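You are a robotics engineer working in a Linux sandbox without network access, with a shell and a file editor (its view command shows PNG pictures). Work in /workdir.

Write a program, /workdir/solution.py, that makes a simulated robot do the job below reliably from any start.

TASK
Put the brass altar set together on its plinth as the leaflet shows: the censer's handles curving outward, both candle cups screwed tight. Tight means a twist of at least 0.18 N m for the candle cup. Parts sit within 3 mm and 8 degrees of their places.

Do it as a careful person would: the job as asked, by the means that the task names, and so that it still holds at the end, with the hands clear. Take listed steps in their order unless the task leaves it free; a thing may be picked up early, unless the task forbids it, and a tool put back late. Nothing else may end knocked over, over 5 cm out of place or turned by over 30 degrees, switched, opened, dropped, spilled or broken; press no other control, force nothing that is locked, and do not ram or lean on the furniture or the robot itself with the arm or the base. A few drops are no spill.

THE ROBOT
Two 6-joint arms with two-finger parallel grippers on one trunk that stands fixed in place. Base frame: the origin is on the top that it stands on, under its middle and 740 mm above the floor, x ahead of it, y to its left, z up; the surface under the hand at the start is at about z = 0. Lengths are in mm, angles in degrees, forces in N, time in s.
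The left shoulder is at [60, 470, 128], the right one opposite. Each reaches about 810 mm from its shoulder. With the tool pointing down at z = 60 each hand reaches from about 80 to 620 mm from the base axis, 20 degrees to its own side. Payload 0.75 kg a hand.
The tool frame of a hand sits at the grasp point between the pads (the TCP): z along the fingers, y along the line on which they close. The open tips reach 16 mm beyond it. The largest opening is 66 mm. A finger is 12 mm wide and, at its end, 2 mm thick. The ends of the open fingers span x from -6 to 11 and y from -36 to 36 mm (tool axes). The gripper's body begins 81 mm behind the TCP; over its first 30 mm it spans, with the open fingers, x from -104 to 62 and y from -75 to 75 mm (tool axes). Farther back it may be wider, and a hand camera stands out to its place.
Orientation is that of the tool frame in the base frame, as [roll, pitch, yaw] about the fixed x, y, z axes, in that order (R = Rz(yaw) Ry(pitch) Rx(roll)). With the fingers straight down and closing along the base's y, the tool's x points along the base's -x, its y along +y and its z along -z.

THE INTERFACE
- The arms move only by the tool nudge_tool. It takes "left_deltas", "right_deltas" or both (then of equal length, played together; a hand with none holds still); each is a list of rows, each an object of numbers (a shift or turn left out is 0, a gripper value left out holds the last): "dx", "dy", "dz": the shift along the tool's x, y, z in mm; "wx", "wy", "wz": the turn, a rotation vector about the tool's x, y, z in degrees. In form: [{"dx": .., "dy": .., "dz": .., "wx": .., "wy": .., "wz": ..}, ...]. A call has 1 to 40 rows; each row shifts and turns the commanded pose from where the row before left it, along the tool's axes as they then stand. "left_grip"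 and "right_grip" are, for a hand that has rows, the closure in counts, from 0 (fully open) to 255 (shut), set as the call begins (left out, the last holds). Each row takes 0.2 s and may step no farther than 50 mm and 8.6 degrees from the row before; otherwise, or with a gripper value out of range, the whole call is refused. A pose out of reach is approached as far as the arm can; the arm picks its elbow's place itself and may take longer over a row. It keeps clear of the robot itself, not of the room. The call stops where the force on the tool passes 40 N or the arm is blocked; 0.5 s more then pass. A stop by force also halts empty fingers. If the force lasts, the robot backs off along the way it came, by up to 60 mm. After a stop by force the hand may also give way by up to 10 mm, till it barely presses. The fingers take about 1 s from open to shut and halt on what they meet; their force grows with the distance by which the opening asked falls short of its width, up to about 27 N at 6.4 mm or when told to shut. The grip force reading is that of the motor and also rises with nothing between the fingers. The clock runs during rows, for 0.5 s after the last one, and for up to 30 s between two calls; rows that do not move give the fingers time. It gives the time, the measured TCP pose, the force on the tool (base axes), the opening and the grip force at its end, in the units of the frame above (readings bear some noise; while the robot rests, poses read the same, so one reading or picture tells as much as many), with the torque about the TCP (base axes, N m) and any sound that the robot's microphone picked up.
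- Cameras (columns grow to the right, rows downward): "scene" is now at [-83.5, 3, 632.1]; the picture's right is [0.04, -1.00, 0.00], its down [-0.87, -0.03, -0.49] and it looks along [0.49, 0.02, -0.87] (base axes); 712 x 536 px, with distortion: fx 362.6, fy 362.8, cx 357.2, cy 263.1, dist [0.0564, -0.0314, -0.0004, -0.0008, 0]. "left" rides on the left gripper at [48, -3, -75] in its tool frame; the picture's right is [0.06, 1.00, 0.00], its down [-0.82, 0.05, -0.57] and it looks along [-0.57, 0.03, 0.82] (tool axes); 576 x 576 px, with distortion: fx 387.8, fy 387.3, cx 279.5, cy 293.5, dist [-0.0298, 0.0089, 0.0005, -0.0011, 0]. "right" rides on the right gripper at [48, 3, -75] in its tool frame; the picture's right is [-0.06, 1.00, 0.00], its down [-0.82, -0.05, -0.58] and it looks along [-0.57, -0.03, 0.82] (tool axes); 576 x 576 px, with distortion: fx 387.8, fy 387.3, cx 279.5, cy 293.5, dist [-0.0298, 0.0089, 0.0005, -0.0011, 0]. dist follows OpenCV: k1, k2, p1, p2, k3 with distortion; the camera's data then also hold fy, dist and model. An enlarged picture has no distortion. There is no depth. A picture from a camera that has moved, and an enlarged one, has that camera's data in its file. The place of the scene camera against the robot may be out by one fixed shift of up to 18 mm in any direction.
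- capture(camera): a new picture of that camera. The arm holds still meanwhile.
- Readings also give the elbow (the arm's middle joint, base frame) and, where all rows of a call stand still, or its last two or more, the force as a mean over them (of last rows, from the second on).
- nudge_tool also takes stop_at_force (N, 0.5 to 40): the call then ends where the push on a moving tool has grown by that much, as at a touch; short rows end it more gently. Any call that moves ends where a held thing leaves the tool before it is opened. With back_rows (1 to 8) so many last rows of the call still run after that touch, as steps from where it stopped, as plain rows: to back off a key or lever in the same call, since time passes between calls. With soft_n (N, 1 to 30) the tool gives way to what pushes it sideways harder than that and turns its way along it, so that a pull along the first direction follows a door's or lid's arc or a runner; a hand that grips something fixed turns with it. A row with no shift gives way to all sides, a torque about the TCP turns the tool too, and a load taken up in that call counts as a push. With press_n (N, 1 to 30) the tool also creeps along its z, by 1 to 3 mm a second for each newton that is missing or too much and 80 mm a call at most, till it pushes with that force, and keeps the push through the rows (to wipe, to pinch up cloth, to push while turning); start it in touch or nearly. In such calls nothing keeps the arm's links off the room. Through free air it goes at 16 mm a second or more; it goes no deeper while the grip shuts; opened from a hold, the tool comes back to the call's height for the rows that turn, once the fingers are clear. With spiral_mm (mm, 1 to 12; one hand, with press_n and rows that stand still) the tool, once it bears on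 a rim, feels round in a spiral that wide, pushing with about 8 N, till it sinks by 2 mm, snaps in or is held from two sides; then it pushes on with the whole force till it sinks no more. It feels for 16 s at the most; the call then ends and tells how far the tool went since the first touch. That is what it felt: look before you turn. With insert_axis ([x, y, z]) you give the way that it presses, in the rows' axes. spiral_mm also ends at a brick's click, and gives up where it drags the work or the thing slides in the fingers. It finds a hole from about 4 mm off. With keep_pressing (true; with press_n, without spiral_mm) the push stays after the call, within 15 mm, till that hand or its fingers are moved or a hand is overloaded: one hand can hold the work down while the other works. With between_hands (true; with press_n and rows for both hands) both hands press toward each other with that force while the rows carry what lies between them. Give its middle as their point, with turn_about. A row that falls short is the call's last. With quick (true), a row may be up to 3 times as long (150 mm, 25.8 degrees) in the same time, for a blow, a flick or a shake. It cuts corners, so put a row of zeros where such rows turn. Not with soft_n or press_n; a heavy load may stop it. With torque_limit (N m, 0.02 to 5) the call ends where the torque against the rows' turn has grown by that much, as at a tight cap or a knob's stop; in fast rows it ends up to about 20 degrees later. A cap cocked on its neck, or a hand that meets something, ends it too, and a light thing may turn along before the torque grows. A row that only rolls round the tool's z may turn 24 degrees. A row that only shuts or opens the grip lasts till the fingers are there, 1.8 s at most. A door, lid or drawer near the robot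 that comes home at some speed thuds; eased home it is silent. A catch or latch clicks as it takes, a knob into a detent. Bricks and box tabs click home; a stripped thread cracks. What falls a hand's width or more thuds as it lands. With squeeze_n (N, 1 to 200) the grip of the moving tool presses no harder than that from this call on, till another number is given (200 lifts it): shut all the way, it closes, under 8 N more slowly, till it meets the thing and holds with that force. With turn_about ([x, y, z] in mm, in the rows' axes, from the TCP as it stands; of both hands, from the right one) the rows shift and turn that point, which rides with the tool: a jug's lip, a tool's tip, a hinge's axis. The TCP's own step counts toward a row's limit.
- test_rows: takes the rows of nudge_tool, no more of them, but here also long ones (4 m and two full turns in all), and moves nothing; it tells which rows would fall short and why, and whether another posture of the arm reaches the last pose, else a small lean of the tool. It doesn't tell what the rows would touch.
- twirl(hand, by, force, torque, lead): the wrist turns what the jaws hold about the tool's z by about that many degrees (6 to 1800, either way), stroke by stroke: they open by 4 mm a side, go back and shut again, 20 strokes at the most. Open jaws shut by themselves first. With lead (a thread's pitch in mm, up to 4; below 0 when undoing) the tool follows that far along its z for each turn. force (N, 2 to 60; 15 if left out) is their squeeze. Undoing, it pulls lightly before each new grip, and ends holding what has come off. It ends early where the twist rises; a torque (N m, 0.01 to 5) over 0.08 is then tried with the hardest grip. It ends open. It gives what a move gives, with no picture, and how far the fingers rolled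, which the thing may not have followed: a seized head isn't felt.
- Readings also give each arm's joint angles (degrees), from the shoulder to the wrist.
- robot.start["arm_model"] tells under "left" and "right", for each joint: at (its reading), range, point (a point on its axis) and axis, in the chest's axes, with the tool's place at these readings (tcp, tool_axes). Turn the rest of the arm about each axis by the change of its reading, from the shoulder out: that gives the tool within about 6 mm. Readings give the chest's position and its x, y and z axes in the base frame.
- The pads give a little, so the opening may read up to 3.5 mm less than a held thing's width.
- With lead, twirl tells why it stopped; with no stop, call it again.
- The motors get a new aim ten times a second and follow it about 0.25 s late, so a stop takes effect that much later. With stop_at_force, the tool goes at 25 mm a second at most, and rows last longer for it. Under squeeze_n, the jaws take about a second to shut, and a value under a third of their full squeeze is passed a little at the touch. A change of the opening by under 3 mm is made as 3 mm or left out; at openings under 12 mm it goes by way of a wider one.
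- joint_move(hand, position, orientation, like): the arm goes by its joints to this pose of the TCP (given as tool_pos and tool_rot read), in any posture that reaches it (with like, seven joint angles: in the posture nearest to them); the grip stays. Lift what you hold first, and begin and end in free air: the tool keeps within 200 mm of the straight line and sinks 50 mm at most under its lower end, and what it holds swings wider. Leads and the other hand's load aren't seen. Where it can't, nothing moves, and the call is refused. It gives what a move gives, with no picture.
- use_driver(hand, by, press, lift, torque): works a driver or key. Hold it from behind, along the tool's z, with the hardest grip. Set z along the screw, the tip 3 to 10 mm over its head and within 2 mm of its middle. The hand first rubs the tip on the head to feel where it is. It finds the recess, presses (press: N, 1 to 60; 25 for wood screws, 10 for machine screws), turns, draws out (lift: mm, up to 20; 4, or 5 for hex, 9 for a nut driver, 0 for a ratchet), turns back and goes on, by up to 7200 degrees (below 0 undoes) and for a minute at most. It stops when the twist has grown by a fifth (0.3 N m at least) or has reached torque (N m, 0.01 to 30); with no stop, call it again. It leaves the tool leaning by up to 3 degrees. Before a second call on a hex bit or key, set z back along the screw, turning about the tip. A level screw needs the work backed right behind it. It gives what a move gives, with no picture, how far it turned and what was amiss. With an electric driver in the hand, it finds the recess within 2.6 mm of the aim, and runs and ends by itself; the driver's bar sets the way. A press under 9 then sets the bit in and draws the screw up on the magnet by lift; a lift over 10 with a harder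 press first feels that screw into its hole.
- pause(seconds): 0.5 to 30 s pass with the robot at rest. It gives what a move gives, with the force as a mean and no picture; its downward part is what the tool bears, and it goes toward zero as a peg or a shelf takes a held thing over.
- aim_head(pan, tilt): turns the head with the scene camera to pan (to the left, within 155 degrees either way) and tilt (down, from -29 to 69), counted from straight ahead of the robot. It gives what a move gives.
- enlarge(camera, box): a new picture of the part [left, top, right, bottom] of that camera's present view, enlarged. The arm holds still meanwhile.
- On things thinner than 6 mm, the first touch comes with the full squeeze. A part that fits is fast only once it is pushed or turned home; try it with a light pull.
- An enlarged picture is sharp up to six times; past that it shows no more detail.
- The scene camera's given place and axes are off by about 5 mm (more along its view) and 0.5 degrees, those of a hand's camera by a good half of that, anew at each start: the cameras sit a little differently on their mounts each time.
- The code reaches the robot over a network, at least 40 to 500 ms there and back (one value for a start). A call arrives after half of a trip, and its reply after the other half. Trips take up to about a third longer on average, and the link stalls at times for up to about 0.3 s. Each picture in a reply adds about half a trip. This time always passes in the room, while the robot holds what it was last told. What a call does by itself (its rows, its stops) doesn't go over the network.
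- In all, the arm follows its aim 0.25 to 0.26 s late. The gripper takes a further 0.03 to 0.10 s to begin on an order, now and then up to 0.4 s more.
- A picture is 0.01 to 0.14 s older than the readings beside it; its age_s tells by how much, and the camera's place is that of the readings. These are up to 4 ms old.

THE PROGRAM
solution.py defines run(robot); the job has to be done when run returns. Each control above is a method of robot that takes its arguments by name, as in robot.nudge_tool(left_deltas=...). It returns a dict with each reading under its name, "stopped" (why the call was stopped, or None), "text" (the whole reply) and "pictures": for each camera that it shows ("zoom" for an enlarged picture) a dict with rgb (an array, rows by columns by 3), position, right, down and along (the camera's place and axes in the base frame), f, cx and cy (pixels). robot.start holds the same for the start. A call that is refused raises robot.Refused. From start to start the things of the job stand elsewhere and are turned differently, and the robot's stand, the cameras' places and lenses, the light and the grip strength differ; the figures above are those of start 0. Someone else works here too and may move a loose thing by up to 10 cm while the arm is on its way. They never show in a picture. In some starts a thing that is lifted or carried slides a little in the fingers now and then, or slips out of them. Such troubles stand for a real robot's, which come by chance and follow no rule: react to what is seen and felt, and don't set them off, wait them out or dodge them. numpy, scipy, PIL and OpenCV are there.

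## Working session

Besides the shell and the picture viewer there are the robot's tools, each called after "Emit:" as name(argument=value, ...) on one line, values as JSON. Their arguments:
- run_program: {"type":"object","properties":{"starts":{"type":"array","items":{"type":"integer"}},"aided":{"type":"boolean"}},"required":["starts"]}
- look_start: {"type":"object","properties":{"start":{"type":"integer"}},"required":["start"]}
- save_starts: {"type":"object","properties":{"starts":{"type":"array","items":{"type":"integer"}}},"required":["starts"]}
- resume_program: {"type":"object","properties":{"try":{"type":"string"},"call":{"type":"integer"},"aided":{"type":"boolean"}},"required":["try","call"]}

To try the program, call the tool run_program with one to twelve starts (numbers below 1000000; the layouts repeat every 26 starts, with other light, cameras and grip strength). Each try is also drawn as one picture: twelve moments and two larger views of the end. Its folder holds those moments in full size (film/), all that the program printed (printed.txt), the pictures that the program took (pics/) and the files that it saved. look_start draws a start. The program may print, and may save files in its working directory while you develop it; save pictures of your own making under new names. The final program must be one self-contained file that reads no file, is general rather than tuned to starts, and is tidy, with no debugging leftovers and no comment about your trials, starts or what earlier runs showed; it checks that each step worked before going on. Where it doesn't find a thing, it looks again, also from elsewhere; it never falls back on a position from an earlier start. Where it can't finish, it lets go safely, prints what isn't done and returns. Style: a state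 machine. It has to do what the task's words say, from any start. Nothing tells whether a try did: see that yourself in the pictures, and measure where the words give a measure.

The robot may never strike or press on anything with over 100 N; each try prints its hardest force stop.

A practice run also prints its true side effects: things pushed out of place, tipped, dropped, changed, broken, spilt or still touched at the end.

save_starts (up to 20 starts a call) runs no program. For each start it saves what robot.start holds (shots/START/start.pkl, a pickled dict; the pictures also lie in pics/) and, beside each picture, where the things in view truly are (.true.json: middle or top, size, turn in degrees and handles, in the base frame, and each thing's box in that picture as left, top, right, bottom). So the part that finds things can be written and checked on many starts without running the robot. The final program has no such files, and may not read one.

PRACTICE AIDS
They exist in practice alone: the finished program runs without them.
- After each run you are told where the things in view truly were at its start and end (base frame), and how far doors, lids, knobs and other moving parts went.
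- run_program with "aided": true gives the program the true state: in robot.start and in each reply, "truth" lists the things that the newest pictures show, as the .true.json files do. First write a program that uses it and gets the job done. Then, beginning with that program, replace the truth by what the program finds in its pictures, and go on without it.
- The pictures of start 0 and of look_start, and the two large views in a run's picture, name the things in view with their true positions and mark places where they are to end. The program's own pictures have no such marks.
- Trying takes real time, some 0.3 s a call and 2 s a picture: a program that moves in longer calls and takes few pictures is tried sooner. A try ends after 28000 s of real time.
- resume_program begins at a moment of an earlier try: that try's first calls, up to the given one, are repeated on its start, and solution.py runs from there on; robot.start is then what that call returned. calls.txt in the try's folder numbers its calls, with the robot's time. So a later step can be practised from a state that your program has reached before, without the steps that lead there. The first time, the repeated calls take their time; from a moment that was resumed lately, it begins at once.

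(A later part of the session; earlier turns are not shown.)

```bash
cd /workdir && cat src/a_geometry.py src/b_*.py
```

```text
import copy
import itertools
from collections import namedtuple
from contextlib import suppress
from functools import cached_property

import cv2
import numpy as np
from scipy.spatial import KDTree
from scipy.spatial.transform import Rotation


# ---------------------------------------------------------------- poses (mm, degrees)

UP = np.array([0.0, 0.0, 1.0])


def rot(vector):
    """The rotation matrix of a rotation vector."""
    return cv2.Rodrigues(np.radians(np.asarray(vector, float)))[0]


def rotvec(R):
    return np.degrees(Rotation.from_matrix(R).as_rotvec())


def spin(axis, angle):
    """The pose, or poses, turned by the angle about x, y or z."""
    angle = np.radians(angle)
    T = np.zeros(np.shape(angle) + (4, 4))
    i = "xyz".index(axis)
    j, k = (i + 1) % 3, (i + 2) % 3
    T[..., i, i] = T[..., 3, 3] = 1
    T[..., j, j] = T[..., k, k] = np.cos(angle)
    T[..., k, j] = np.sin(angle)
    T[..., j, k] = -T[..., k, j]
    return T


def pose(R=np.eye(3), p=(0, 0, 0)):
    T = np.zeros(np.broadcast_shapes(np.shape(R)[:-2], np.shape(p)[:-1]) + (4, 4))
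    T[..., :3, :3], T[..., :3, 3], T[..., 3, 3] = R, p, 1
    return T


def shift(x=0.0, y=0.0, z=0.0):
    return pose(p=np.stack(np.broadcast_arrays(x, y, z), axis=-1))


def inverse(T):
    R = np.swapaxes(T[..., :3, :3], -1, -2)
    return pose(R, -(R @ T[..., :3, 3:])[..., 0])


def apply(T, points):
    return np.asarray(points) @ T[:3, :3].T + T[:3, 3]


def from_twist(twist):
    return pose(rot(twist[3:]), twist[:3])


def to_twist(T):
    return np.concatenate([T[..., :3, 3], rotvec(T[..., :3, :3])], axis=-1)


def blend(A, B, f):
    """The pose at fraction f of the straight way from A to B."""
    turn = rotvec(A[:3, :3].T @ B[:3, :3])
    return pose(A[:3, :3] @ rot(turn * f), A[:3, 3] + (B[:3, 3] - A[:3, 3]) * f)


def gap(A, B):
    """The distance and the angle between poses."""
    cosine = (np.sum(A[..., :3, :3] * B[..., :3, :3], axis=(-1, -2)) - 1) / 2
    return np.linalg.norm(A[..., :3, 3] - B[..., :3, 3], axis=-1), np.degrees(np.arccos(np.clip(cosine, -1, 1)))


def unit(v):
    v = np.asarray(v, float)
    return v / np.maximum(np.linalg.norm(v, axis=-1, keepdims=True), 1e-12)


def angle_between(a, b):
    return np.degrees(np.arccos(np.clip(np.sum(unit(a) * unit(b), axis=-1), -1, 1)))


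def swing(a, b):
    """The smallest rotation that turns direction a into direction b."""
    return rot(unit(np.cross(a, b)) * angle_between(a, b))


def heading(v):
    return np.degrees(np.arctan2(v[..., 1], v[..., 0]))


def orthonormal(R):
    U, _, Vt = np.linalg.svd(R)
    return U @ Vt


# ---------------------------------------------------------------- meshes

def skin(rings):
    """A closed solid through rings of equally many points, anticlockwise seen from above."""
    rings = np.asarray(rings, float)
    count, n = rings.shape[:2]
    faces = []
    for k in range(count - 1):
        for i in range(n):
            a, b = k * n + i, k * n + (i + 1) % n
            faces += [(a, b, b + n), (a, b + n, a + n)]
    last = (count - 1) * n
    for i in range(1, n - 1):
        faces += [(0, i + 1, i), (last, last + i, last + i + 1)]
    return rings.reshape(-1, 3), np.array(faces)


def stack(sections):
    """A solid through rectangles given as (z, x from, x to, y from, y to)."""
    return skin([[(x1, y1, z), (x0, y1, z), (x0, y0, z), (x1, y0, z)] for z, x0, x1, y0, y1 in sections])


def loft(sections, x=0.0):
    """A solid through rectangles given as (length, width, z), centred at x."""
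    return stack([(z, x - a / 2, x + a / 2, -b / 2, b / 2) for a, b, z in sections])


def slab(length, width, height, radius):
    """A box with rounded edges."""
    arc = np.radians(np.linspace(0, 90, 5))
    around = np.concatenate([arc + k * np.pi / 2 for k in range(4)])
    corners = np.repeat([(1, 1), (-1, 1), (-1, -1), (1, -1)], len(arc), axis=0) * (np.array([length, width]) / 2 - radius)
    lower = [(radius * max(np.sin(a), 0.05), radius * (1 - np.cos(a))) for a in arc]
    profile = lower + [(r, height - z) for r, z in lower[::-1]]
    return skin([np.c_[corners + r * np.c_[np.cos(around), np.sin(around)], np.full(len(around), z)] for r, z in profile])


def lathe(profile, segments=24):
    """A turned solid whose profile is given as (radius, z)."""
    t = np.arange(segments) * 2 * np.pi / segments
    return skin([np.c_[r * np.cos(t), r * np.sin(t), np.full(segments, z)] for r, z in profile])


def tube(profile, segments=24):
    """A turned solid with a bore: its profile is a closed loop."""
    vertices, faces = lathe(profile + profile[:1], segments)
    count = len(profile) * segments
    return vertices[:count], faces[:2 * count] % count


def bent_bar(sides, thickness):
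    """A flat bar in the xz plane through pairs of (outer, inner) points."""
    h = thickness / 2
    return skin([[(a[0], h, a[1]), (b[0], h, b[1]), (b[0], -h, b[1]), (a[0], -h, a[1])] for a, b in sides])


class Mesh:
    """Solids of one material, with what is needed to draw them and to keep clear of them."""

    def __init__(self, material, *solids, spacing=3.0):
        self.material, self.spacing = material, spacing
        offsets = np.cumsum([0] + [len(v) for v, _ in solids])
        self.vertices = np.vstack([v for v, _ in solids])
        self.faces = np.vstack([f + o for (_, f), o in zip(solids, offsets)])
        a, b, c = self.vertices[self.faces.T]
        self.normals = unit(np.cross(b - a, c - a))
        owners = {}
        for k, face in enumerate(self.faces.tolist()):
            for i, j in zip(face, face[1:] + face[:1]):
                owners.setdefault((min(i, j), max(i, j)), []).append(k)
        edges, sides = np.array(list(owners)), np.array(list(owners.values()))
        bend = np.sum(self.normals[sides[:, 0]] * self.normals[sides[:, 1]], axis=1)
        keep = bend < 0.9999
        self.edges, self.sides, self.creased = edges[keep], sides[keep], bend[keep] < 0.88
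        self.low, self.high = self.vertices.min(0), self.vertices.max(0)
        self.middle = (self.low + self.high) / 2
        self.radius = np.linalg.norm(self.vertices - self.middle, axis=1).max()

    @cached_property
    def cloud(self):
        """Points that cover the surface about a spacing apart."""
        points = []
        for corners in self.vertices[self.faces]:
            lengths = np.linalg.norm(corners - np.roll(corners, 1, axis=0), axis=1)
            a, b, tip = np.roll(corners, 1 - lengths.argmin(), axis=0)
            u, v = (np.linspace(0, 1, int(1.5 * n / self.spacing) + 2) for n in (lengths.min(), lengths.max()))
            base = a + (b - a) * u[:, None]
            points.append((base + (tip - base) * v[:, None, None]).reshape(-1, 3))
        points = np.vstack(points)
        return points[np.unique(np.floor(points / self.spacing), axis=0, return_index=True)[1]]

    @cached_property
    def sparse(self):
        return self.cloud[::1 + len(self.cloud) // 400]
from a_geometry import *


# ---------------------------------------------------------------- the gripper

FULL_OPENING = 66.0
FINGERTIP = 16.0
PINCH = np.array([2.5, 0.0, 10.0])
# Sections of a finger, with y counted from its pad, and the boxes of the hand, as (z, x, x, y, y).
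FINGER_SECTIONS = np.array([(-72, -19, 19, 6, 26), (-52, -27, 28, 5.5, 26), (-32, -19.5, 17.3, 4.7, 23),
                            (-5, -9.7, 12, 2, 11), (FINGERTIP, -2.1, 7.9, 0, 1.5)])
HAND_BOXES = np.array([[(z, x0, x1, -y, y) for z in span] for span, x0, x1, y in [
    ((-105, -72), -20, 20, 75), ((-135, -80), -42, 32, 35), ((-95, -68), 36, 63, 16),
    ((-143, -91), -119, -40, 26), ((-200, -135), -36, 36, 36)]], float)
BOTH_FINGERS = FINGER_SECTIONS, FINGER_SECTIONS[:, [0, 1, 2, 4, 3]] * (1, 1, 1, -1, -1)
FINGER_ROOTS = [Mesh("black", stack(sections[:3]), spacing=5) for sections in BOTH_FINGERS]
FINGER_ENDS = [Mesh("black", stack(sections[2:])) for sections in BOTH_FINGERS]
HAND = Mesh("black", *map(stack, HAND_BOXES), spacing=8)


def opening_for(width):
    return min(width + 14, FULL_OPENING)


def finger_distances(points, closed, opened):
    """How far points in tool axes lie from the room that the fingers sweep between two openings."""
    x, y, z = points[..., 0], np.abs(points[..., 1]), points[..., 2]
    x0, x1, y0, y1 = (np.interp(z, FINGER_SECTIONS[:, 0], column) for column in FINGER_SECTIONS.T[1:])
    return box_distances(np.maximum(x0 - x, x - x1), np.maximum(closed / 2 + y0 - y, y - opened / 2 - y1),
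                         np.maximum(FINGER_SECTIONS[0, 0] - z, z - FINGERTIP))


def hand_distances(points):
    """How far points in tool axes lie from the gripper's body."""
    x, y, z = points[..., 0], np.abs(points[..., 1]), points[..., 2]
    return np.min([box_distances(np.maximum(x0 - x, x - x1), y - y1, np.maximum(z0 - z, z - z1))
                   for (z0, x0, x1, _, y1), (z1, *_) in HAND_BOXES], axis=0)


def box_distances(*beyond):
    """The signed distance from a box, given how far a point lies beyond its faces on each axis."""
    return np.sqrt(sum(np.maximum(d, 0) ** 2 for d in beyond)) + np.minimum(np.max(beyond, axis=0), 0)


# ---------------------------------------------------------------- the things on the table

FRAME_PITCH = 135.0
LUG_PITCH = 59.25


def plinth_frame(x, length):
    return loft([(length + 11.3, 63.3, 24), (length + 11.3, 63.3, 30), (length + 4.2, 56.2, 30),
                 (length + 1.2, 53.2, 28.5), (length + 1.2, 53.2, 24.01)], x)


def socket(x, outer, bottom, top, inner, depth):
    return loft([(outer, outer, bottom), (outer, outer, top), (inner + 2.4, inner + 2.4, top),
                 (inner, inner, top - 1.2), (inner, inner, top - depth)], x)


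# Where and along which line the fingers close, on what width, at what cost, and how far their tips pass the point.
Pinch = namedtuple("Pinch", "point closing width cost overlap", defaults=(0, 6))
Grasps = namedtuple("Grasps", "poses widths costs")
Handovers = namedtuple("Handovers", "gives takes turns costs")
X_AXIS, Y_AXIS = (1, 0, 0), (0, 1, 0)
UPRIGHT, UPSIDE_DOWN = np.eye(4), spin("y", 180)


class Kind:
    """A kind of thing: its shape, its symmetry, where it can be pinched and how it can lie."""

    def __init__(self, name, count, mesh, symmetry, pinches=(), steady=(UPRIGHT,), fallen=()):
        self.name, self.count, self.mesh, self.pinches = name, count, mesh, pinches
        self.round = symmetry is None
        self.copies = spin("z", np.linspace(0, 360, symmetry or 24, endpoint=False))
        tumbled = [spin("y", tilt) @ spin("z", turn) for tilt in np.arange(1, 11) * 18 for turn in np.linspace(
            0, 360 / len(self.copies), 1 + int(15 * np.sin(np.radians(tilt)) / len(self.copies)), endpoint=False)]
        self.steady, self.fallen, self.tumbled = ([self.settled(T) for T in rests] for rests in (steady, fallen, tumbled))

    def settled(self, T):
        """The thing turned as in T and lying on the table with its middle over the origin."""
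        x, y, _ = apply(T, self.mesh.middle)
        return shift(-x, -y, -apply(T, self.mesh.vertices)[:, 2].min()) @ T

    @cached_property
    def grasps(self):
        """The tool poses, in the part's frame, that the open hand can reach and at which only the pads touch it."""
        found = []
        for pinch, side, angle in itertools.product(self.pinches, (1, -1), range(0, 360, 10)):
            y = side * unit(pinch.closing)
            z = rot(y * angle) @ unit(np.cross(y, np.cross(y, UP)))
            T = pose(np.array([np.cross(y, z), y, z]).T, pinch.point) @ shift(-PINCH[0], 0, pinch.overlap - FINGERTIP)
            points, opened = apply(inverse(T), self.mesh.cloud), opening_for(pinch.width)
            if (finger_distances(points, pinch.width, pinch.width).min() > -0.3 and hand_distances(points).min() > 10
                    and all(finger_distances(points + back * UP, opened, opened).min() > 2.5 for back in (10, 25, 45))):
                found.append((T, pinch.width, pinch.cost))
        return Grasps(*map(np.array, zip(*found)))

    @cached_property
    def handovers(self):
        """Pairs of grasps, the second from above, that two hands can have at once, with the part's turn between."""
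        poses, widths, costs = self.grasps
        turns = spin("z", [90, 270]) if self.round else self.copies
        found = []
        gives, takes = np.flatnonzero(costs < 1), np.flatnonzero((costs < 1) & (poses[:, 2, 2] < -0.8))
        for give, take, turn in itertools.product(gives, takes, turns):
            T = inverse(poses[take]) @ inverse(turn) @ poses[give]
            if abs(T[1, 1]) < 0.1 and T[2, 2] < 0.2 and (give + take) % 2 == 0:
                fingers = np.vstack([mesh.cloud + (0, sign * y / 2, 0) for y in (widths[give], opening_for(widths[give]))
                                     for mesh, sign in zip(FINGER_ENDS + FINGER_ROOTS, (1, -1, 1, -1))])
                fingers, hand = apply(T, fingers[::3]), apply(T, HAND.cloud[::3])
                room = finger_distances(np.vstack([fingers, hand]), widths[take], opening_for(widths[take])).min()
                if room > 5 and min(hand_distances(hand).min() - 15, hand_distances(fingers).min()) > 15:
                    found.append((give, take, turn, 5 / room))
        return Handovers(*map(np.array, zip(*found))) if found else None


PLINTH = Kind("plinth", 1, Mesh(
    "red wood", slab(370, 110, 24, 5), plinth_frame(-FRAME_PITCH, 52), plinth_frame(0, 72),
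    plinth_frame(FRAME_PITCH, 52), spacing=4), 2)

BLOCK = Kind("handle block", 1, Mesh(
    "light wood", slab(110, 50, 10, 1), *(socket(x, 20.4, 10, 24, 9.9, 13) for x in (-28.2, 28.2))), 2)

LEAFLET = Kind("leaflet", 1, Mesh(
    "paper", stack([(0, -213, 213, -96, 96), (265, -213, 213, -76, -72)]), spacing=12), 1)

FOOT = Kind("candlestick foot", 2, Mesh(
    "brass", loft([(52, 52, 0), (52, 52, 16)]), lathe([(24, 16), (21.6, 21), (10.6, 26.8), (9, 33.5)], 32),
    lathe([(2.9, 33.5), (2.9, 107.5), (1.9, 109)], 16)),
    4, [Pinch((0, 0, 48), Y_AXIS, 6), Pinch((0, 0, 48), (1, 1, 0), 6, 0.1)],
    [UPRIGHT], [spin("y", 90), spin("y", 104.6)])

STAND = Kind("censer stand", 1, Mesh(
    "brass", loft([(72, 52, 0), (72, 52, 15.7), (48.2, 36.3, 26), (48.2, 36.3, 38), (40.2, 28.2, 38), (37.2, 25.2, 36.5),
                   (37.2, 25.2, 26)])),
    2, [Pinch((0, 0, 33), Y_AXIS, 36), Pinch((0, 0, 33), X_AXIS, 48, 0.3), Pinch((0, 0, 8), Y_AXIS, 52, 0.9)],
    [UPRIGHT], [UPSIDE_DOWN, spin("x", 90), spin("y", 90)])

BOWL = Kind("censer bowl", 1, Mesh(
    "brass", loft([(36, 24, 0), (36, 24, 12), (48, 36, 12), (83, 51.6, 23.5), (94.3, 56.2, 36.3), (94.3, 56.2, 72),
                   (90.2, 52.1, 72), (90.2, 52.1, 36)]),
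    *(socket(x, 16.1, 34.4, 54, 9.7, 16) for x in (-LUG_PITCH, LUG_PITCH)),
    *(loft([(5, 12, 34.4), (5, 12, 53.5)], x) for x in (-49.3, 49.3))),
    2, [Pinch((0, 0, 58), Y_AXIS, 56), Pinch((0, 0, 6), X_AXIS, 36, 0.5, 4), Pinch((0, 8, 5), X_AXIS, 36, 0.8, 4),
        Pinch((0, -8, 5), X_AXIS, 36, 0.8, 4)],
    [UPRIGHT], [UPSIDE_DOWN, spin("x", 59.6), spin("x", 79.8)])

LID = Kind("censer lid", 1, Mesh(
    "brass", loft([(88, 49, 0), (88, 49, 6), (96, 57.8, 6), (96, 57.8, 8.9), (59, 35.6, 23.2), (22, 20.4, 29.1)]),
    lathe([(5.9, 29.1), (5.9, 35.2), (9.4, 39.1), (9.6, 48), (0.9, 60.4)])),
    2, [Pinch((0, 0, 44), rot(UP * a) @ Y_AXIS, 19) for a in (0, 45, 90, 135)] + [Pinch((0, 0, 2), Y_AXIS, 49, 0.5, 3)],
    [UPRIGHT], [spin("x", 151), spin("y", 133)])

HANDLE = Kind("censer handle", 2, Mesh(
    "brass", loft([(9, 9, 0), (9, 9, 16)]),
    bent_bar([((5.7, 16), (-5.7, 16)), ((5.9, 46), (-5.7, 49)), ((18.8, 60.1), (10.5, 67)),
              ((26.1, 60.5), (25.2, 67.9))], 11.6)),
    1, [Pinch((0, 0, 26), X_AXIS, 11.5, overlap=4), Pinch((4, 0, 53), Y_AXIS, 12), Pinch((0, 0, 38), X_AXIS, 11.5, 1, 4),
        Pinch((0, 0, 7), X_AXIS, 9, 1.5, 3), Pinch((7.8, 0, 56), (0.73, 0, -0.68), 10.8, 1.5, 2.5)],
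    [spin("x", 90), spin("x", -90)], [])

STEM = Kind("candlestick stem", 2, Mesh(
    "brass", tube([(4.55, 0), (10.6, 0), (10.25, 4.2), (8, 8), (11.8, 18), (12.8, 28), (11.8, 38), (8, 48),
                   (10.25, 51.8), (10.6, 56), (4.55, 56), (3.5, 55), (3.5, 1)])),
    None, [Pinch((0, 0, 29), Y_AXIS, 25.3)],
    [UPRIGHT], [spin("y", 94)])

DISH = Kind("drip dish", 2, Mesh(
    "brass", tube([(4.5, 0), (9, 0), (9, 5.9), (29, 5.9), (29, 16), (26.4, 16), (26.4, 7.4), (3.5, 7.9), (3.5, 1)], 40)),
    None, [Pinch((0, 0, 11), Y_AXIS, 58), Pinch((0, 0, 2), Y_AXIS, 18, 0.5, 3)],
    [UPRIGHT], [UPSIDE_DOWN])

CUP = Kind("candle cup", 2, Mesh(
    "brass", lathe([(3.2, 12), (3.2, 1.1), (4.3, 0), (8.8, 0), (8.8, 13), (13.15, 18), (13.15, 36),
                    (10.15, 36), (10.15, 20)])),
    None, [Pinch((0, 0, 26), Y_AXIS, 26.6)],
    [spin("y", 76), UPRIGHT], [UPSIDE_DOWN, spin("y", 90)])

# A place takes one part of a kind. Its seat is given in the frame of the place that bears it
# (None for the plinth), and the part enters it from above over the given depth.
Place = namedtuple("Place", "kind bearer seat depth")
PLACES = {
    "first foot": Place(FOOT, None, shift(-FRAME_PITCH, 0, 24), 6),
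    "second foot": Place(FOOT, None, shift(FRAME_PITCH, 0, 24), 6),
    "stand": Place(STAND, None, shift(z=24), 6),
    "bowl": Place(BOWL, "stand", shift(z=26), 12),
    "lid": Place(LID, "bowl", shift(z=66), 6),
    "first handle": Place(HANDLE, "bowl", shift(-LUG_PITCH, 0, 38) @ spin("z", 180), 16),
    "second handle": Place(HANDLE, "bowl", shift(LUG_PITCH, 0, 38), 16),
    "first stem": Place(STEM, "first foot", shift(z=33.5), 75.5),
    "second stem": Place(STEM, "second foot", shift(z=33.5), 75.5),
    "first dish": Place(DISH, "first foot", shift(z=89.5), 19.5),
    "second dish": Place(DISH, "second foot", shift(z=89.5), 19.5),
    "first cup": Place(CUP, "first foot", shift(z=100.4), 8.6),
    "second cup": Place(CUP, "second foot", shift(z=100.4), 8.6),
}
# A cup's seat is where its thread begins; screwed tight, it sits this much lower.
THREAD = 2.9
PARTS = [FOOT, STAND, BOWL, LID, HANDLE, STEM, DISH, CUP]
```

```bash
cd /workdir && cat src/c_vision.py
```

```text
from b_shapes import *


# ---------------------------------------------------------------- frames and how well they are known

class Frame:
    """A pose relative to a parent frame."""

    size = 6

    def __init__(self, T, parent=None):
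        self.T, self.parent = T, parent

    def move(self, step):
        self.T = self.T @ from_twist(step)

    def levers(self):
        """The twists of the frame that a unit step in each of its unknowns brings about."""
        return np.eye(6)

    def chain(self):
        return [self] + (self.parent.chain() if self.parent else [])

    @property
    def world(self):
        return self.parent.world @ self.T if self.parent else self.T


class Body(Frame):
    """A frame with a shape."""

    def __init__(self, mesh, T, parent=None):
        super().__init__(T, parent)
        self.mesh = mesh

    @property
    def middle(self):
        return apply(self.world, self.mesh.middle)


class Belief:
    """The joint uncertainty of all frames that pictures can correct."""

    def __init__(self):
        self.slots, self.covariance = {}, np.zeros((0, 0))

    def reset(self, frame, sigma, axes=None):
        """Starts the frame's uncertainty anew."""
        if frame not in self.slots:
            self.slots[frame] = np.arange(frame.size) + len(self.covariance)
            self.covariance = np.pad(self.covariance, (0, frame.size))
        slot = self.slots[frame]
        self.covariance[slot, :] = self.covariance[:, slot] = 0
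        self.loosen(frame, sigma, axes)

    def loosen(self, frame, sigma, axes=None):
        """Adds uncertainty: mm along and degrees about the axes of a pose in the world, or the frame's own."""
        spread = np.diag(np.asarray(sigma, float))
        if axes is not None:
            T = inverse(frame.world) @ axes
            R, swept = T[:3, :3], np.radians(np.cross(T[:3, 3], T[:3, :3].T)).T
            spread = np.block([[R, swept], [np.zeros((3, 3)), R]]) @ spread
        self.covariance[np.ix_(self.slots[frame], self.slots[frame])] += spread @ spread.T

    def fade(self, frame, keep, sigma):
        """Keeps only a share of what is known of a frame that wanders about its parent."""
        frame.T = from_twist(to_twist(frame.T) * keep)
        self.covariance[self.slots[frame], :] *= keep
        self.covariance[:, self.slots[frame]] *= keep
        self.loosen(frame, np.sqrt(1 - keep ** 2) * np.asarray(sigma))

    def forget(self, frame):
        kept = np.setdiff1d(np.arange(len(self.covariance)), self.slots.pop(frame))
        self.covariance = self.covariance[np.ix_(kept, kept)]
        self.slots = {other: np.searchsorted(kept, slot) for other, slot in self.slots.items()}

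    def move(self, step):
        for frame, slot in self.slots.items():
            frame.move(step[slot])

    def save(self):
        return dict(self.slots), self.covariance.copy(), [dict(vars(frame)) for frame in self.slots]

    def restore(self, saved):
        self.slots, self.covariance = dict(saved[0]), saved[1].copy()
        for frame, state in zip(self.slots, saved[2]):
            vars(frame).update(state)

    def levers(self, body, camera, points, slopes):
        """How the unknowns move points of a body, relative to a camera, along the given directions."""
        J = np.zeros((len(points), len(self.covariance)))
        carrying, viewing = body.chain(), camera.chain()
        for frame in set(carrying) ^ set(viewing):
            if frame in self.slots:
                T = frame.world
                turning = np.radians(np.cross(points - T[:3, 3], slopes))
                J[:, self.slots[frame]] = np.c_[slopes @ T[:3, :3], turning @ T[:3, :3]] @ frame.levers()
                J[:, self.slots[frame]] *= 1 if frame in carrying else -1
        return J

    def doubt(self, body, other):
        """How far a body may be from where it is taken to be, relative to another frame."""
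        J = self.levers(body, other, np.tile(body.middle, (3, 1)), np.eye(3))
        return np.sqrt(np.linalg.eigvalsh(J @ self.covariance @ J.T)[-1])


# ---------------------------------------------------------------- pictures

TABLE = np.array([(-130, -680), (730, 680)])


def on_table(points, border=0):
    """Which points lie over the part of the table on which things can be."""
    return np.all((points[..., :2] > TABLE[0] + border) & (points[..., :2] < TABLE[1] - border), axis=-1)


def camera_pose(picture):
    axes = np.array([picture["right"], picture["down"], picture["along"]], float).T
    return pose(orthonormal(axes), picture["position"])


def lens_matrix(picture):
    return np.array([[picture["f"], 0, picture["cx"]], [0, picture.get("fy", picture["f"]), picture["cy"]], [0, 0, 1.0]])


class View:
    """An undistorted picture, the camera that took it and the frame from which it was taken."""

    def __init__(self, picture, camera):
        K = lens_matrix(picture)
        self.camera = self.frame = camera
        self.focal, self.centre = K.diagonal()[:2], K[:2, 2]
        rgb = np.ascontiguousarray(picture["rgb"], np.uint8)
        self.size = np.array(rgb.shape[1::-1])
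        if picture.get("dist") is not None:
            maps = cv2.initUndistortRectifyMap(K, np.asarray(picture["dist"], float), None, K,
                                               rgb.shape[1::-1], cv2.CV_32FC1)
            rgb = cv2.remap(rgb, *maps, cv2.INTER_CUBIC, borderMode=cv2.BORDER_REPLICATE)
        self.rgb = cv2.GaussianBlur(rgb.astype(np.float32), (0, 0), 0.6)

    def pixels(self, points):
        """Pixels of points given in the camera's frame."""
        return points[..., :2] / np.maximum(points[..., 2:], 1.0) * self.focal + self.centre

    def project(self, points):
        return self.pixels(apply(inverse(self.frame.world), points))

    def scale(self, point):
        """Pixels to the millimetre at a point."""
        return self.focal[0] / max(apply(inverse(self.frame.world), point)[2], 1.0)

    def rays(self, pixels):
        flat = (np.asarray(pixels, float) - self.centre) / self.focal
        return np.concatenate([flat, np.ones(flat.shape[:-1] + (1,))], axis=-1)

    def on_level(self, pixels, z):
        """Where the lines of sight through the pixels reach the height z."""
        T = self.frame.world
        d = self.rays(pixels) @ T[:3, :3].T
        return T[:3, 3] + d * (z - T[2, 3]) / np.minimum(d[..., 2:], -1e-3)

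    def holds(self, pixels, border=0):
        return np.all((pixels >= border) & (pixels <= self.size - 1 - border), axis=-1)

    def shows(self, body):
        """Whether a fair part of a body, or a large patch of it, lies in the picture."""
        points = apply(inverse(self.frame.world) @ body.world, body.mesh.sparse)
        share = np.mean(self.holds(self.pixels(points)) & (points[:, 2] > 20))
        return share > min(0.5, (25 / body.mesh.radius) ** 2)

    def sample(self, pixels):
        return cv2.remap(self.rgb, pixels.astype(np.float32), None, cv2.INTER_LINEAR, borderMode=cv2.BORDER_REPLICATE)

    @cached_property
    def tones(self):
        """For each material a map from -1 to 1 of how much a pixel looks like it."""
        logs = np.log(np.maximum(self.rgb, 0) + 12)
        red, yellow = logs[..., 0] - logs[..., 1], logs[..., 1] - logs[..., 2]
        columns, rows = np.mgrid[4:self.size[0]:8, 4:self.size[1]:8].reshape(2, -1)
        table = on_table(self.on_level(np.c_[columns, rows], 0)) & (red + yellow < -0.2)[rows, columns]
        if table.sum() > 100:
            red = red - np.median(red[rows, columns][table]) - 0.21
            yellow = yellow - np.median(yellow[rows, columns][table]) - 0.17
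        brass = (yellow - 0.6 * red - 0.27) / 0.12
        glare = np.minimum((self.rgb[..., :2].min(2) - 225) / 30, np.maximum(self.rgb @ (0, 1, -1) - 30, 10) / 25)
        maps = {"brass": np.maximum(brass, glare.astype(np.float32)),
                "red wood": np.minimum(red - 0.17, red - yellow - 0.12) / 0.1,
                "light wood": np.minimum(np.minimum(red - 0.08, yellow - 0.12), 0.15 - np.abs(yellow - red - 0.03)) / 0.06,
                "grey": (0.22 - np.abs(red + yellow - 0.11)) / 0.1,
                "paper": np.minimum((0.3 - np.abs(red + yellow - 0.11)) / 0.1, logs.mean(2) * 3 - 12.5)}
        return {material: np.clip(tone, -1, 1) for material, tone in maps.items()}

    def cast(self, bodies, pixels):
        """For each pixel the index of the nearest body (-1 for none) and its depth."""
        rays = self.rays(pixels).astype(np.float32)
        nearness, index = np.full(len(rays), 1e-6, np.float32), np.full(len(rays), -1)
        to_camera = inverse(self.frame.world)
        for k, body in enumerate(bodies):
            vertices = apply(to_camera @ body.world, body.mesh.vertices)
            if vertices[:, 2].max() < 1:
                continue
            outline = self.pixels(vertices)
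            near = np.flatnonzero(np.all((pixels >= outline.min(0)) & (pixels <= outline.max(0)), axis=1))
            if not len(near):
                continue
            a, b, c = vertices[body.mesh.faces.T]
            planes = np.array([np.cross(b, c), np.cross(c, a), np.cross(a, b)])
            volume = np.sum(planes[0] * a, axis=1)
            front = volume < -1e-3
            if not front.any():
                continue
            planes = (planes[:, front] / volume[front, None]).astype(np.float32)
            u, v, w = planes @ rays[near].T
            found = ((u + v + w) * (np.minimum(np.minimum(u, v), w) >= 0)).max(0)
            nearer = found > nearness[near]
            nearness[near[nearer]], index[near[nearer]] = found[nearer], k
        return index, 1 / nearness

    def paint(self, canvas, mesh, T, value, zoom=1.0, corner=(0, 0)):
        """Fills the silhouette of a mesh on a canvas that shows the picture, zoomed, from a corner on."""
        T = inverse(self.frame.world) @ T
        vertices = apply(T, mesh.vertices)
        front = np.sum((mesh.normals @ T[:3, :3].T) * vertices[mesh.faces[:, 0]], axis=1) < 0
        faces = mesh.faces[front & (vertices[mesh.faces, 2].min(1) > 10)]
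        pixels = (self.pixels(vertices) + 0.5) * zoom - 0.5 - corner
        for triangle in np.round(np.clip(pixels, -3e4, 3e4) * 8).astype(np.int32)[faces]:
            cv2.fillConvexPoly(canvas, triangle, value, cv2.LINE_8, 3)

    def hiding(self, body, bodies):
        """The bodies that may cover the given one or be taken for it."""
        eye = self.frame.world[:3, 3]
        distance = np.linalg.norm(body.middle - eye)
        return [other for other in bodies if other is not body and (
            other.mesh.material == body.mesh.material
            or other.mesh.material in ("black", "brass") and np.linalg.norm(other.middle - eye) < distance + 20)]


class Camera(Frame):
    """The frame of one of the robot's cameras, and its pictures."""

    def __init__(self, robot, name, T, parent):
        super().__init__(T, parent)
        self.robot, self.name = robot, name
        lens = robot.start["pictures"][name]
        self.matrix, self.distortion = lens_matrix(lens), np.asarray(lens.get("dist", np.zeros(5)), float)
        self.resolution = np.array(lens["rgb"].shape[1::-1])

    def view(self):
        return View(self.robot.capture(camera=self.name)["pictures"][self.name], self)

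    def closeup(self, point, radius):
        """An enlarged view of what lies within a radius of a point."""
        seen = np.maximum(apply(inverse(self.world), point), (-np.inf, -np.inf, 1.0))
        flat = np.clip(seen / seen[2], -1.2, 1.2)
        middle = cv2.projectPoints(flat[None], np.zeros(3), np.zeros(3), self.matrix, self.distortion)[0].ravel()
        half = np.clip(radius * self.matrix[0, 0] * np.linalg.norm(flat) / seen[2], 48, self.resolution.min() / 2 - 1)
        middle = np.clip(middle, half, self.resolution - half)
        box = [int(v) for v in np.r_[middle - half, middle + half]]
        return View(self.robot.enlarge(camera=self.name, box=box)["pictures"]["zoom"], self)


class Evidence:
    """A view's tone of one material, zoomed, and without an opinion where certain bodies are."""

    def __init__(self, view, material, hiding, zoom):
        self.view, self.zoom = view, zoom
        self.tone = cv2.resize(view.tones[material], None, fx=zoom, fy=zoom, interpolation=cv2.INTER_AREA)
        hidden = np.zeros(self.tone.shape, np.uint8)
        for body in hiding:
            view.paint(hidden, body.mesh, body.world, 1, zoom)
        self.tone[cv2.dilate(hidden, np.ones((3, 3))) > 0] = 0

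    def blobs(self, least):
        """The pixels, in the view, of each patch on the table that is larger than so many square millimetres."""
        count, labels = cv2.connectedComponents((self.tone > 0.45).astype(np.uint8))
        blobs = []
        for label in np.flatnonzero(np.bincount(labels.ravel())[1:] > 5) + 1:
            pixels = (np.argwhere(labels == label)[:, ::-1] + 0.5) / self.zoom - 0.5
            point = self.view.on_level(pixels.mean(0), 20)
            if on_table(point) and len(pixels) > least * (self.view.scale(point) * self.zoom) ** 2:
                blobs.append(pixels)
        return sorted(blobs, key=len, reverse=True)

    def match(self, mesh, T, window):
        """Slides a silhouette about by up to so many pixels: its best score, 2 at most, and its offset there."""
        window = int(window * self.zoom) + 1
        pixels = self.view.project(apply(T, mesh.vertices)) * self.zoom
        low, high = (np.clip(p, -window, np.array(self.tone.shape[::-1]) + window).astype(int)
                     for p in (pixels.min(0), pixels.max(0)))
        corner, size = low - 5, high - low + 11
        inside = np.zeros(size[::-1], np.uint8)
        self.view.paint(inside, mesh, T, 1, self.zoom, corner)
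        if not inside.any():
            return 0.0, np.zeros(2)
        ring = cv2.dilate(inside, np.ones((7, 7))) - inside
        template = (inside / inside.sum() - ring / max(ring.sum(), 1)).astype(np.float32)
        patch = cv2.warpAffine(self.tone, np.c_[np.eye(2), window - corner], tuple(map(int, size + 2 * window)))
        _, score, _, best = cv2.minMaxLoc(cv2.matchTemplate(patch, template, cv2.TM_CCORR))
        return score, (np.array(best) - window) / self.zoom


# ---------------------------------------------------------------- fitting shapes to pictures

# The mix of the logarithms of red, green and blue by which a material stands out from the others.
STANDS_OUT = {"brass": (0, 1, -1), "red wood": (1, -1, 0), "light wood": (1, 0, -1), "paper": (1, 0, -0.5),
              "black": (-0.3, -0.25, -0.25)}
# Rounded, varnished edges mirror the table, which blurs the outline by so many millimetres.
OUTLINE_BLUR = {"red wood": 0.6, "light wood": 0.4}
Marks = namedtuple("Marks", "view body points normals targets weights outline found")


def edge_samples(view, body, bodies, spacing=5.0):
    """Visible points on a body's edges, their normals in the picture, and which of them are outline."""
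    mesh = body.mesh
    T = inverse(view.frame.world) @ body.world
    vertices = apply(T, mesh.vertices)
    front = (np.sum((mesh.normals @ T[:3, :3].T) * vertices[mesh.faces[:, 0]], axis=1) < 0)[mesh.sides]
    drawn = (front[:, 0] != front[:, 1]) | (mesh.creased & front.all(1))
    edges = mesh.edges[drawn & (vertices[mesh.edges, 2].min(1) > 15)]
    ends = view.pixels(vertices[edges])
    lengths = np.linalg.norm(ends[:, 1] - ends[:, 0], axis=1)
    total = np.cumsum(lengths)
    places = np.arange(spacing / 2, lengths.sum(), max(spacing, lengths.sum() / 1200))
    k = np.searchsorted(total, places)
    along = 1 - (total[k] - places) / lengths[k]
    a, b = vertices[edges[k].T]
    points = a + (b - a) * (along * a[:, 2] / (along * a[:, 2] + (1 - along) * b[:, 2]))[:, None]
    normals = unit(ends[k, 1] - ends[k, 0])[:, ::-1] * (1, -1)
    inside = view.holds(view.pixels(points), 5)
    points, normals = points[inside], normals[inside]
    pixels = view.pixels(points)
    index, depth = view.cast(bodies, np.vstack([pixels, pixels + 1.5 * normals, pixels - 1.5 * normals]))
    index, depth = index.reshape(3, -1), depth.reshape(3, -1)
    alike = np.array([other.mesh.material in (mesh.material, "black") for other in bodies] + [False])[index[1:]]
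    mine = index[1:] == bodies.index(body)
    covered = (~mine & (depth[1:] < points[:, 2] - 4)).any(0)
    visible = (depth[0] > points[:, 2] - 0.7) & mine.any(0) & ~covered
    normals = np.where((alike[0] & ~alike[1])[:, None], -normals, normals)
    return apply(inverse(T), points[visible]), normals[visible], (alike[0] != alike[1])[visible]


def agreed_offsets(strength, offsets, normals, reach):
    """The offsets along the normals that come from the one shift which lays most edges on steps."""
    line = np.linspace(-reach, reach, 2 * int(min(2 * reach, 12)) + 1)
    shifts = np.stack(np.meshgrid(line, line), axis=-1).reshape(-1, 2)
    columns = np.clip(np.round((normals @ shifts.T - offsets[0]) * 2), 0, len(offsets) - 1).astype(int)
    scores = np.take_along_axis(strength, columns, axis=1).sum(0)
    return normals @ shifts[np.argmax(scores * (1 - 0.15 * np.sum(shifts ** 2, axis=1) / reach ** 2))]


def find_edges(view, body, samples, reach):
    """Looks along the normals of a body's edges for the matching steps in the picture."""
    points, normals, outline = samples
    if not len(points):
        return None
    material, scale = body.mesh.material, view.scale(apply(body.world, points.mean(0)))
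    pixels = view.project(apply(body.world, points))
    steps = np.arange(-np.ceil(reach) - 4, np.ceil(reach) + 4.1, 0.5)
    line = pixels[:, None] + normals[:, None] * steps[:, None]
    tangent = (normals[:, ::-1] * (1, -1))[:, None]
    colours = sum(view.sample(line + tangent * t) for t in (-1.5, 0, 1.5)) / 3
    logs = np.log(colours + 12)
    ratio = logs @ np.array(STANDS_OUT[material], np.float32)
    drop = (ratio[:, :-6] - ratio[:, 6:]) / 0.22
    change = np.linalg.norm(logs[:, :-4] - logs[:, 4:], axis=2)[:, 1:-1] / 0.22
    strength = np.maximum(np.where(outline[:, None], drop, change), 0)
    offsets = steps[3:-3]
    blur = 0.4 ** 2 + (scale * np.where(outline, OUTLINE_BLUR.get(material, 0.15), 0.15)) ** 2
    trust = np.where(outline, 1.0, 0.4) / blur
    apart = offsets - agreed_offsets(np.sqrt(strength) * np.sqrt(trust[:, None]), offsets, normals, reach)[:, None]
    peak = np.zeros(strength.shape, bool)
    peak[:, 1:-1] = (strength[:, 1:-1] >= strength[:, :-2]) & (strength[:, 1:-1] > strength[:, 2:])
    window = np.where(outline, np.maximum(0.7 * reach, 4 * np.sqrt(blur)), 2.0)[:, None]
    score = np.tanh(strength / 1.5) * np.exp(-0.5 * (apart / window) ** 2) * peak * (np.abs(apart) <= window)
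    best, rows = score.argmax(1), np.arange(len(points))
    found = (score[rows, best] > 0) & (strength[rows, best] > 0.55)

    # The edge lies where the colour changes fastest; a parabola gives the fraction of a pixel.
    patch = colours[rows[:, None], np.clip(best[:, None] + 3 + np.arange(-5, 6), 0, len(steps) - 1)]
    slope = np.einsum("nkc,nc->nk", patch[:, 2:] - patch[:, :-2], unit(patch[:, 8] - patch[:, 2]))
    top = slope[:, 2:-2].argmax(1) + 2
    before, middle, after = (slope[rows, top + d] for d in (-1, 0, 1))
    fraction = np.clip(0.5 * (before - after) / np.minimum(before - 2 * middle + after, -1e-6), -1, 1)
    offset = offsets[best] + 0.5 * (top - 4 + fraction)

    # Neighbouring points share their errors, so the outline and the inner edges count as a limited number of them.
    weights = found * np.tanh(strength[rows, best] / 1.5) * (outline | (reach < 10 and material != "black"))
    weights *= trust / (1 + np.where(outline, weights[outline].sum(), weights[~outline].sum()) / 30)
    return Marks(view, body, points, normals, pixels + normals * offset[:, None], weights, outline, found)


def misses(marks):
    """How far, in pixels, each edge point lies from the step that was found for it."""
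    return np.sum((marks.view.project(apply(marks.body.world, marks.points)) - marks.targets) * marks.normals, axis=1)


class Fit:
    """Corrects a belief until the edges of bodies match the views: each sighting is a view and a body."""

    def __init__(self, belief, sightings, bodies, reach=None):
        self.belief = belief
        self.prior = np.linalg.inv(belief.covariance)
        self.moved = np.zeros(len(self.prior))
        reach = reach or self.align(sightings, bodies)
        for reach in [r for r in (30, 20, 12, 7, 4, 3, 2.5) if r <= reach]:
            marks = (find_edges(view, body, edge_samples(view, body, bodies), reach) for view, body in sightings)
            self.marks = [m for m in marks if m]
            for tolerance in (reach, reach * 0.6, reach * 0.45):
                information = self.adjust(tolerance)

        # A correction that is far larger than expected may be a mistake, so later pictures are left free to undo it.
        self.surprise = np.sqrt(self.moved @ self.prior @ self.moved)
        suspicion = 0.5 - 8 / max(self.surprise, 4) ** 2
        belief.covariance = np.linalg.inv(information) + suspicion * np.outer(self.moved, self.moved)

    def move(self, step):
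        self.belief.move(step)
        self.moved += step

    def levers(self, view, body, points, directions):
        """How many pixels the unknowns move points of a body along directions in the picture."""
        camera, points = view.frame.world, apply(body.world, points)
        seen = apply(inverse(camera), points)
        slopes = directions * view.focal / np.maximum(seen[:, 2:], 20)
        slopes = np.c_[slopes, -np.sum(slopes * seen[:, :2], axis=1) / np.maximum(seen[:, 2], 20)]
        return self.belief.levers(body, view.frame, points, slopes @ camera[:3, :3].T)

    def align(self, sightings, bodies):
        """Slides uncertain bodies onto their colours, and tells how far their edges may still be out."""
        covariance = self.belief.covariance.copy()

        def spread(view, body, point):
            J = self.levers(view, body, np.array([point, point]), np.eye(2))
            return J, J @ covariance @ J.T

        for view, body in sightings:
            J, S = spread(view, body, body.mesh.middle)
            window = 3.5 * np.sqrt(np.linalg.eigvalsh(S)[-1])
            if window > 10 and body.mesh.material in view.tones:
                size = body.mesh.radius * view.scale(body.middle)
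                evidence = Evidence(view, body.mesh.material, view.hiding(body, bodies), min(1.0, 60 / size))
                score, offset = evidence.match(body.mesh, body.world, min(window, 200))
                if score > 0.4:
                    gain = covariance @ J.T @ np.linalg.inv(S + np.eye(2) * (1.5 + 0.02 * size) ** 2)
                    self.move(gain @ offset)
                    covariance -= gain @ J @ covariance
        variances = [np.trace(spread(view, body, corner)[1]) for view, body in sightings
                     for corner in (body.mesh.low, body.mesh.high)]
        return max(7, 3 * np.sqrt(max(variances, default=0)))

    def adjust(self, tolerance):
        """One robust least-squares step."""
        information, pull = self.prior.copy(), self.prior @ self.moved
        for marks in self.marks:
            J = self.levers(marks.view, marks.body, marks.points, marks.normals)
            used = np.flatnonzero(J.any(0))
            J, miss = J[:, used], misses(marks)
            weights = marks.weights / (1 + (miss / tolerance) ** 2) ** 2
            information[np.ix_(used, used)] += J.T @ (J * weights[:, None])
            pull[used] += J.T @ (miss * weights)
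        self.move(-np.linalg.solve(information, pull))
        return information

    def agreement(self, body=None, view=None, outline=True):
        """The share of outline points, or of inner ones, that the pictures bear out, and how many there are."""
        hits = count = 0
        for marks in self.marks:
            if body in (None, marks.body) and view in (None, marks.view):
                blur = OUTLINE_BLUR.get(marks.body.mesh.material, 0.15) * marks.view.scale(marks.body.middle)
                chosen = marks.outline == outline
                hits += np.sum(chosen & marks.found & (np.abs(misses(marks)) < 1 + 2 * blur))
                count += np.sum(chosen)
        return hits / max(count, 1), count
```

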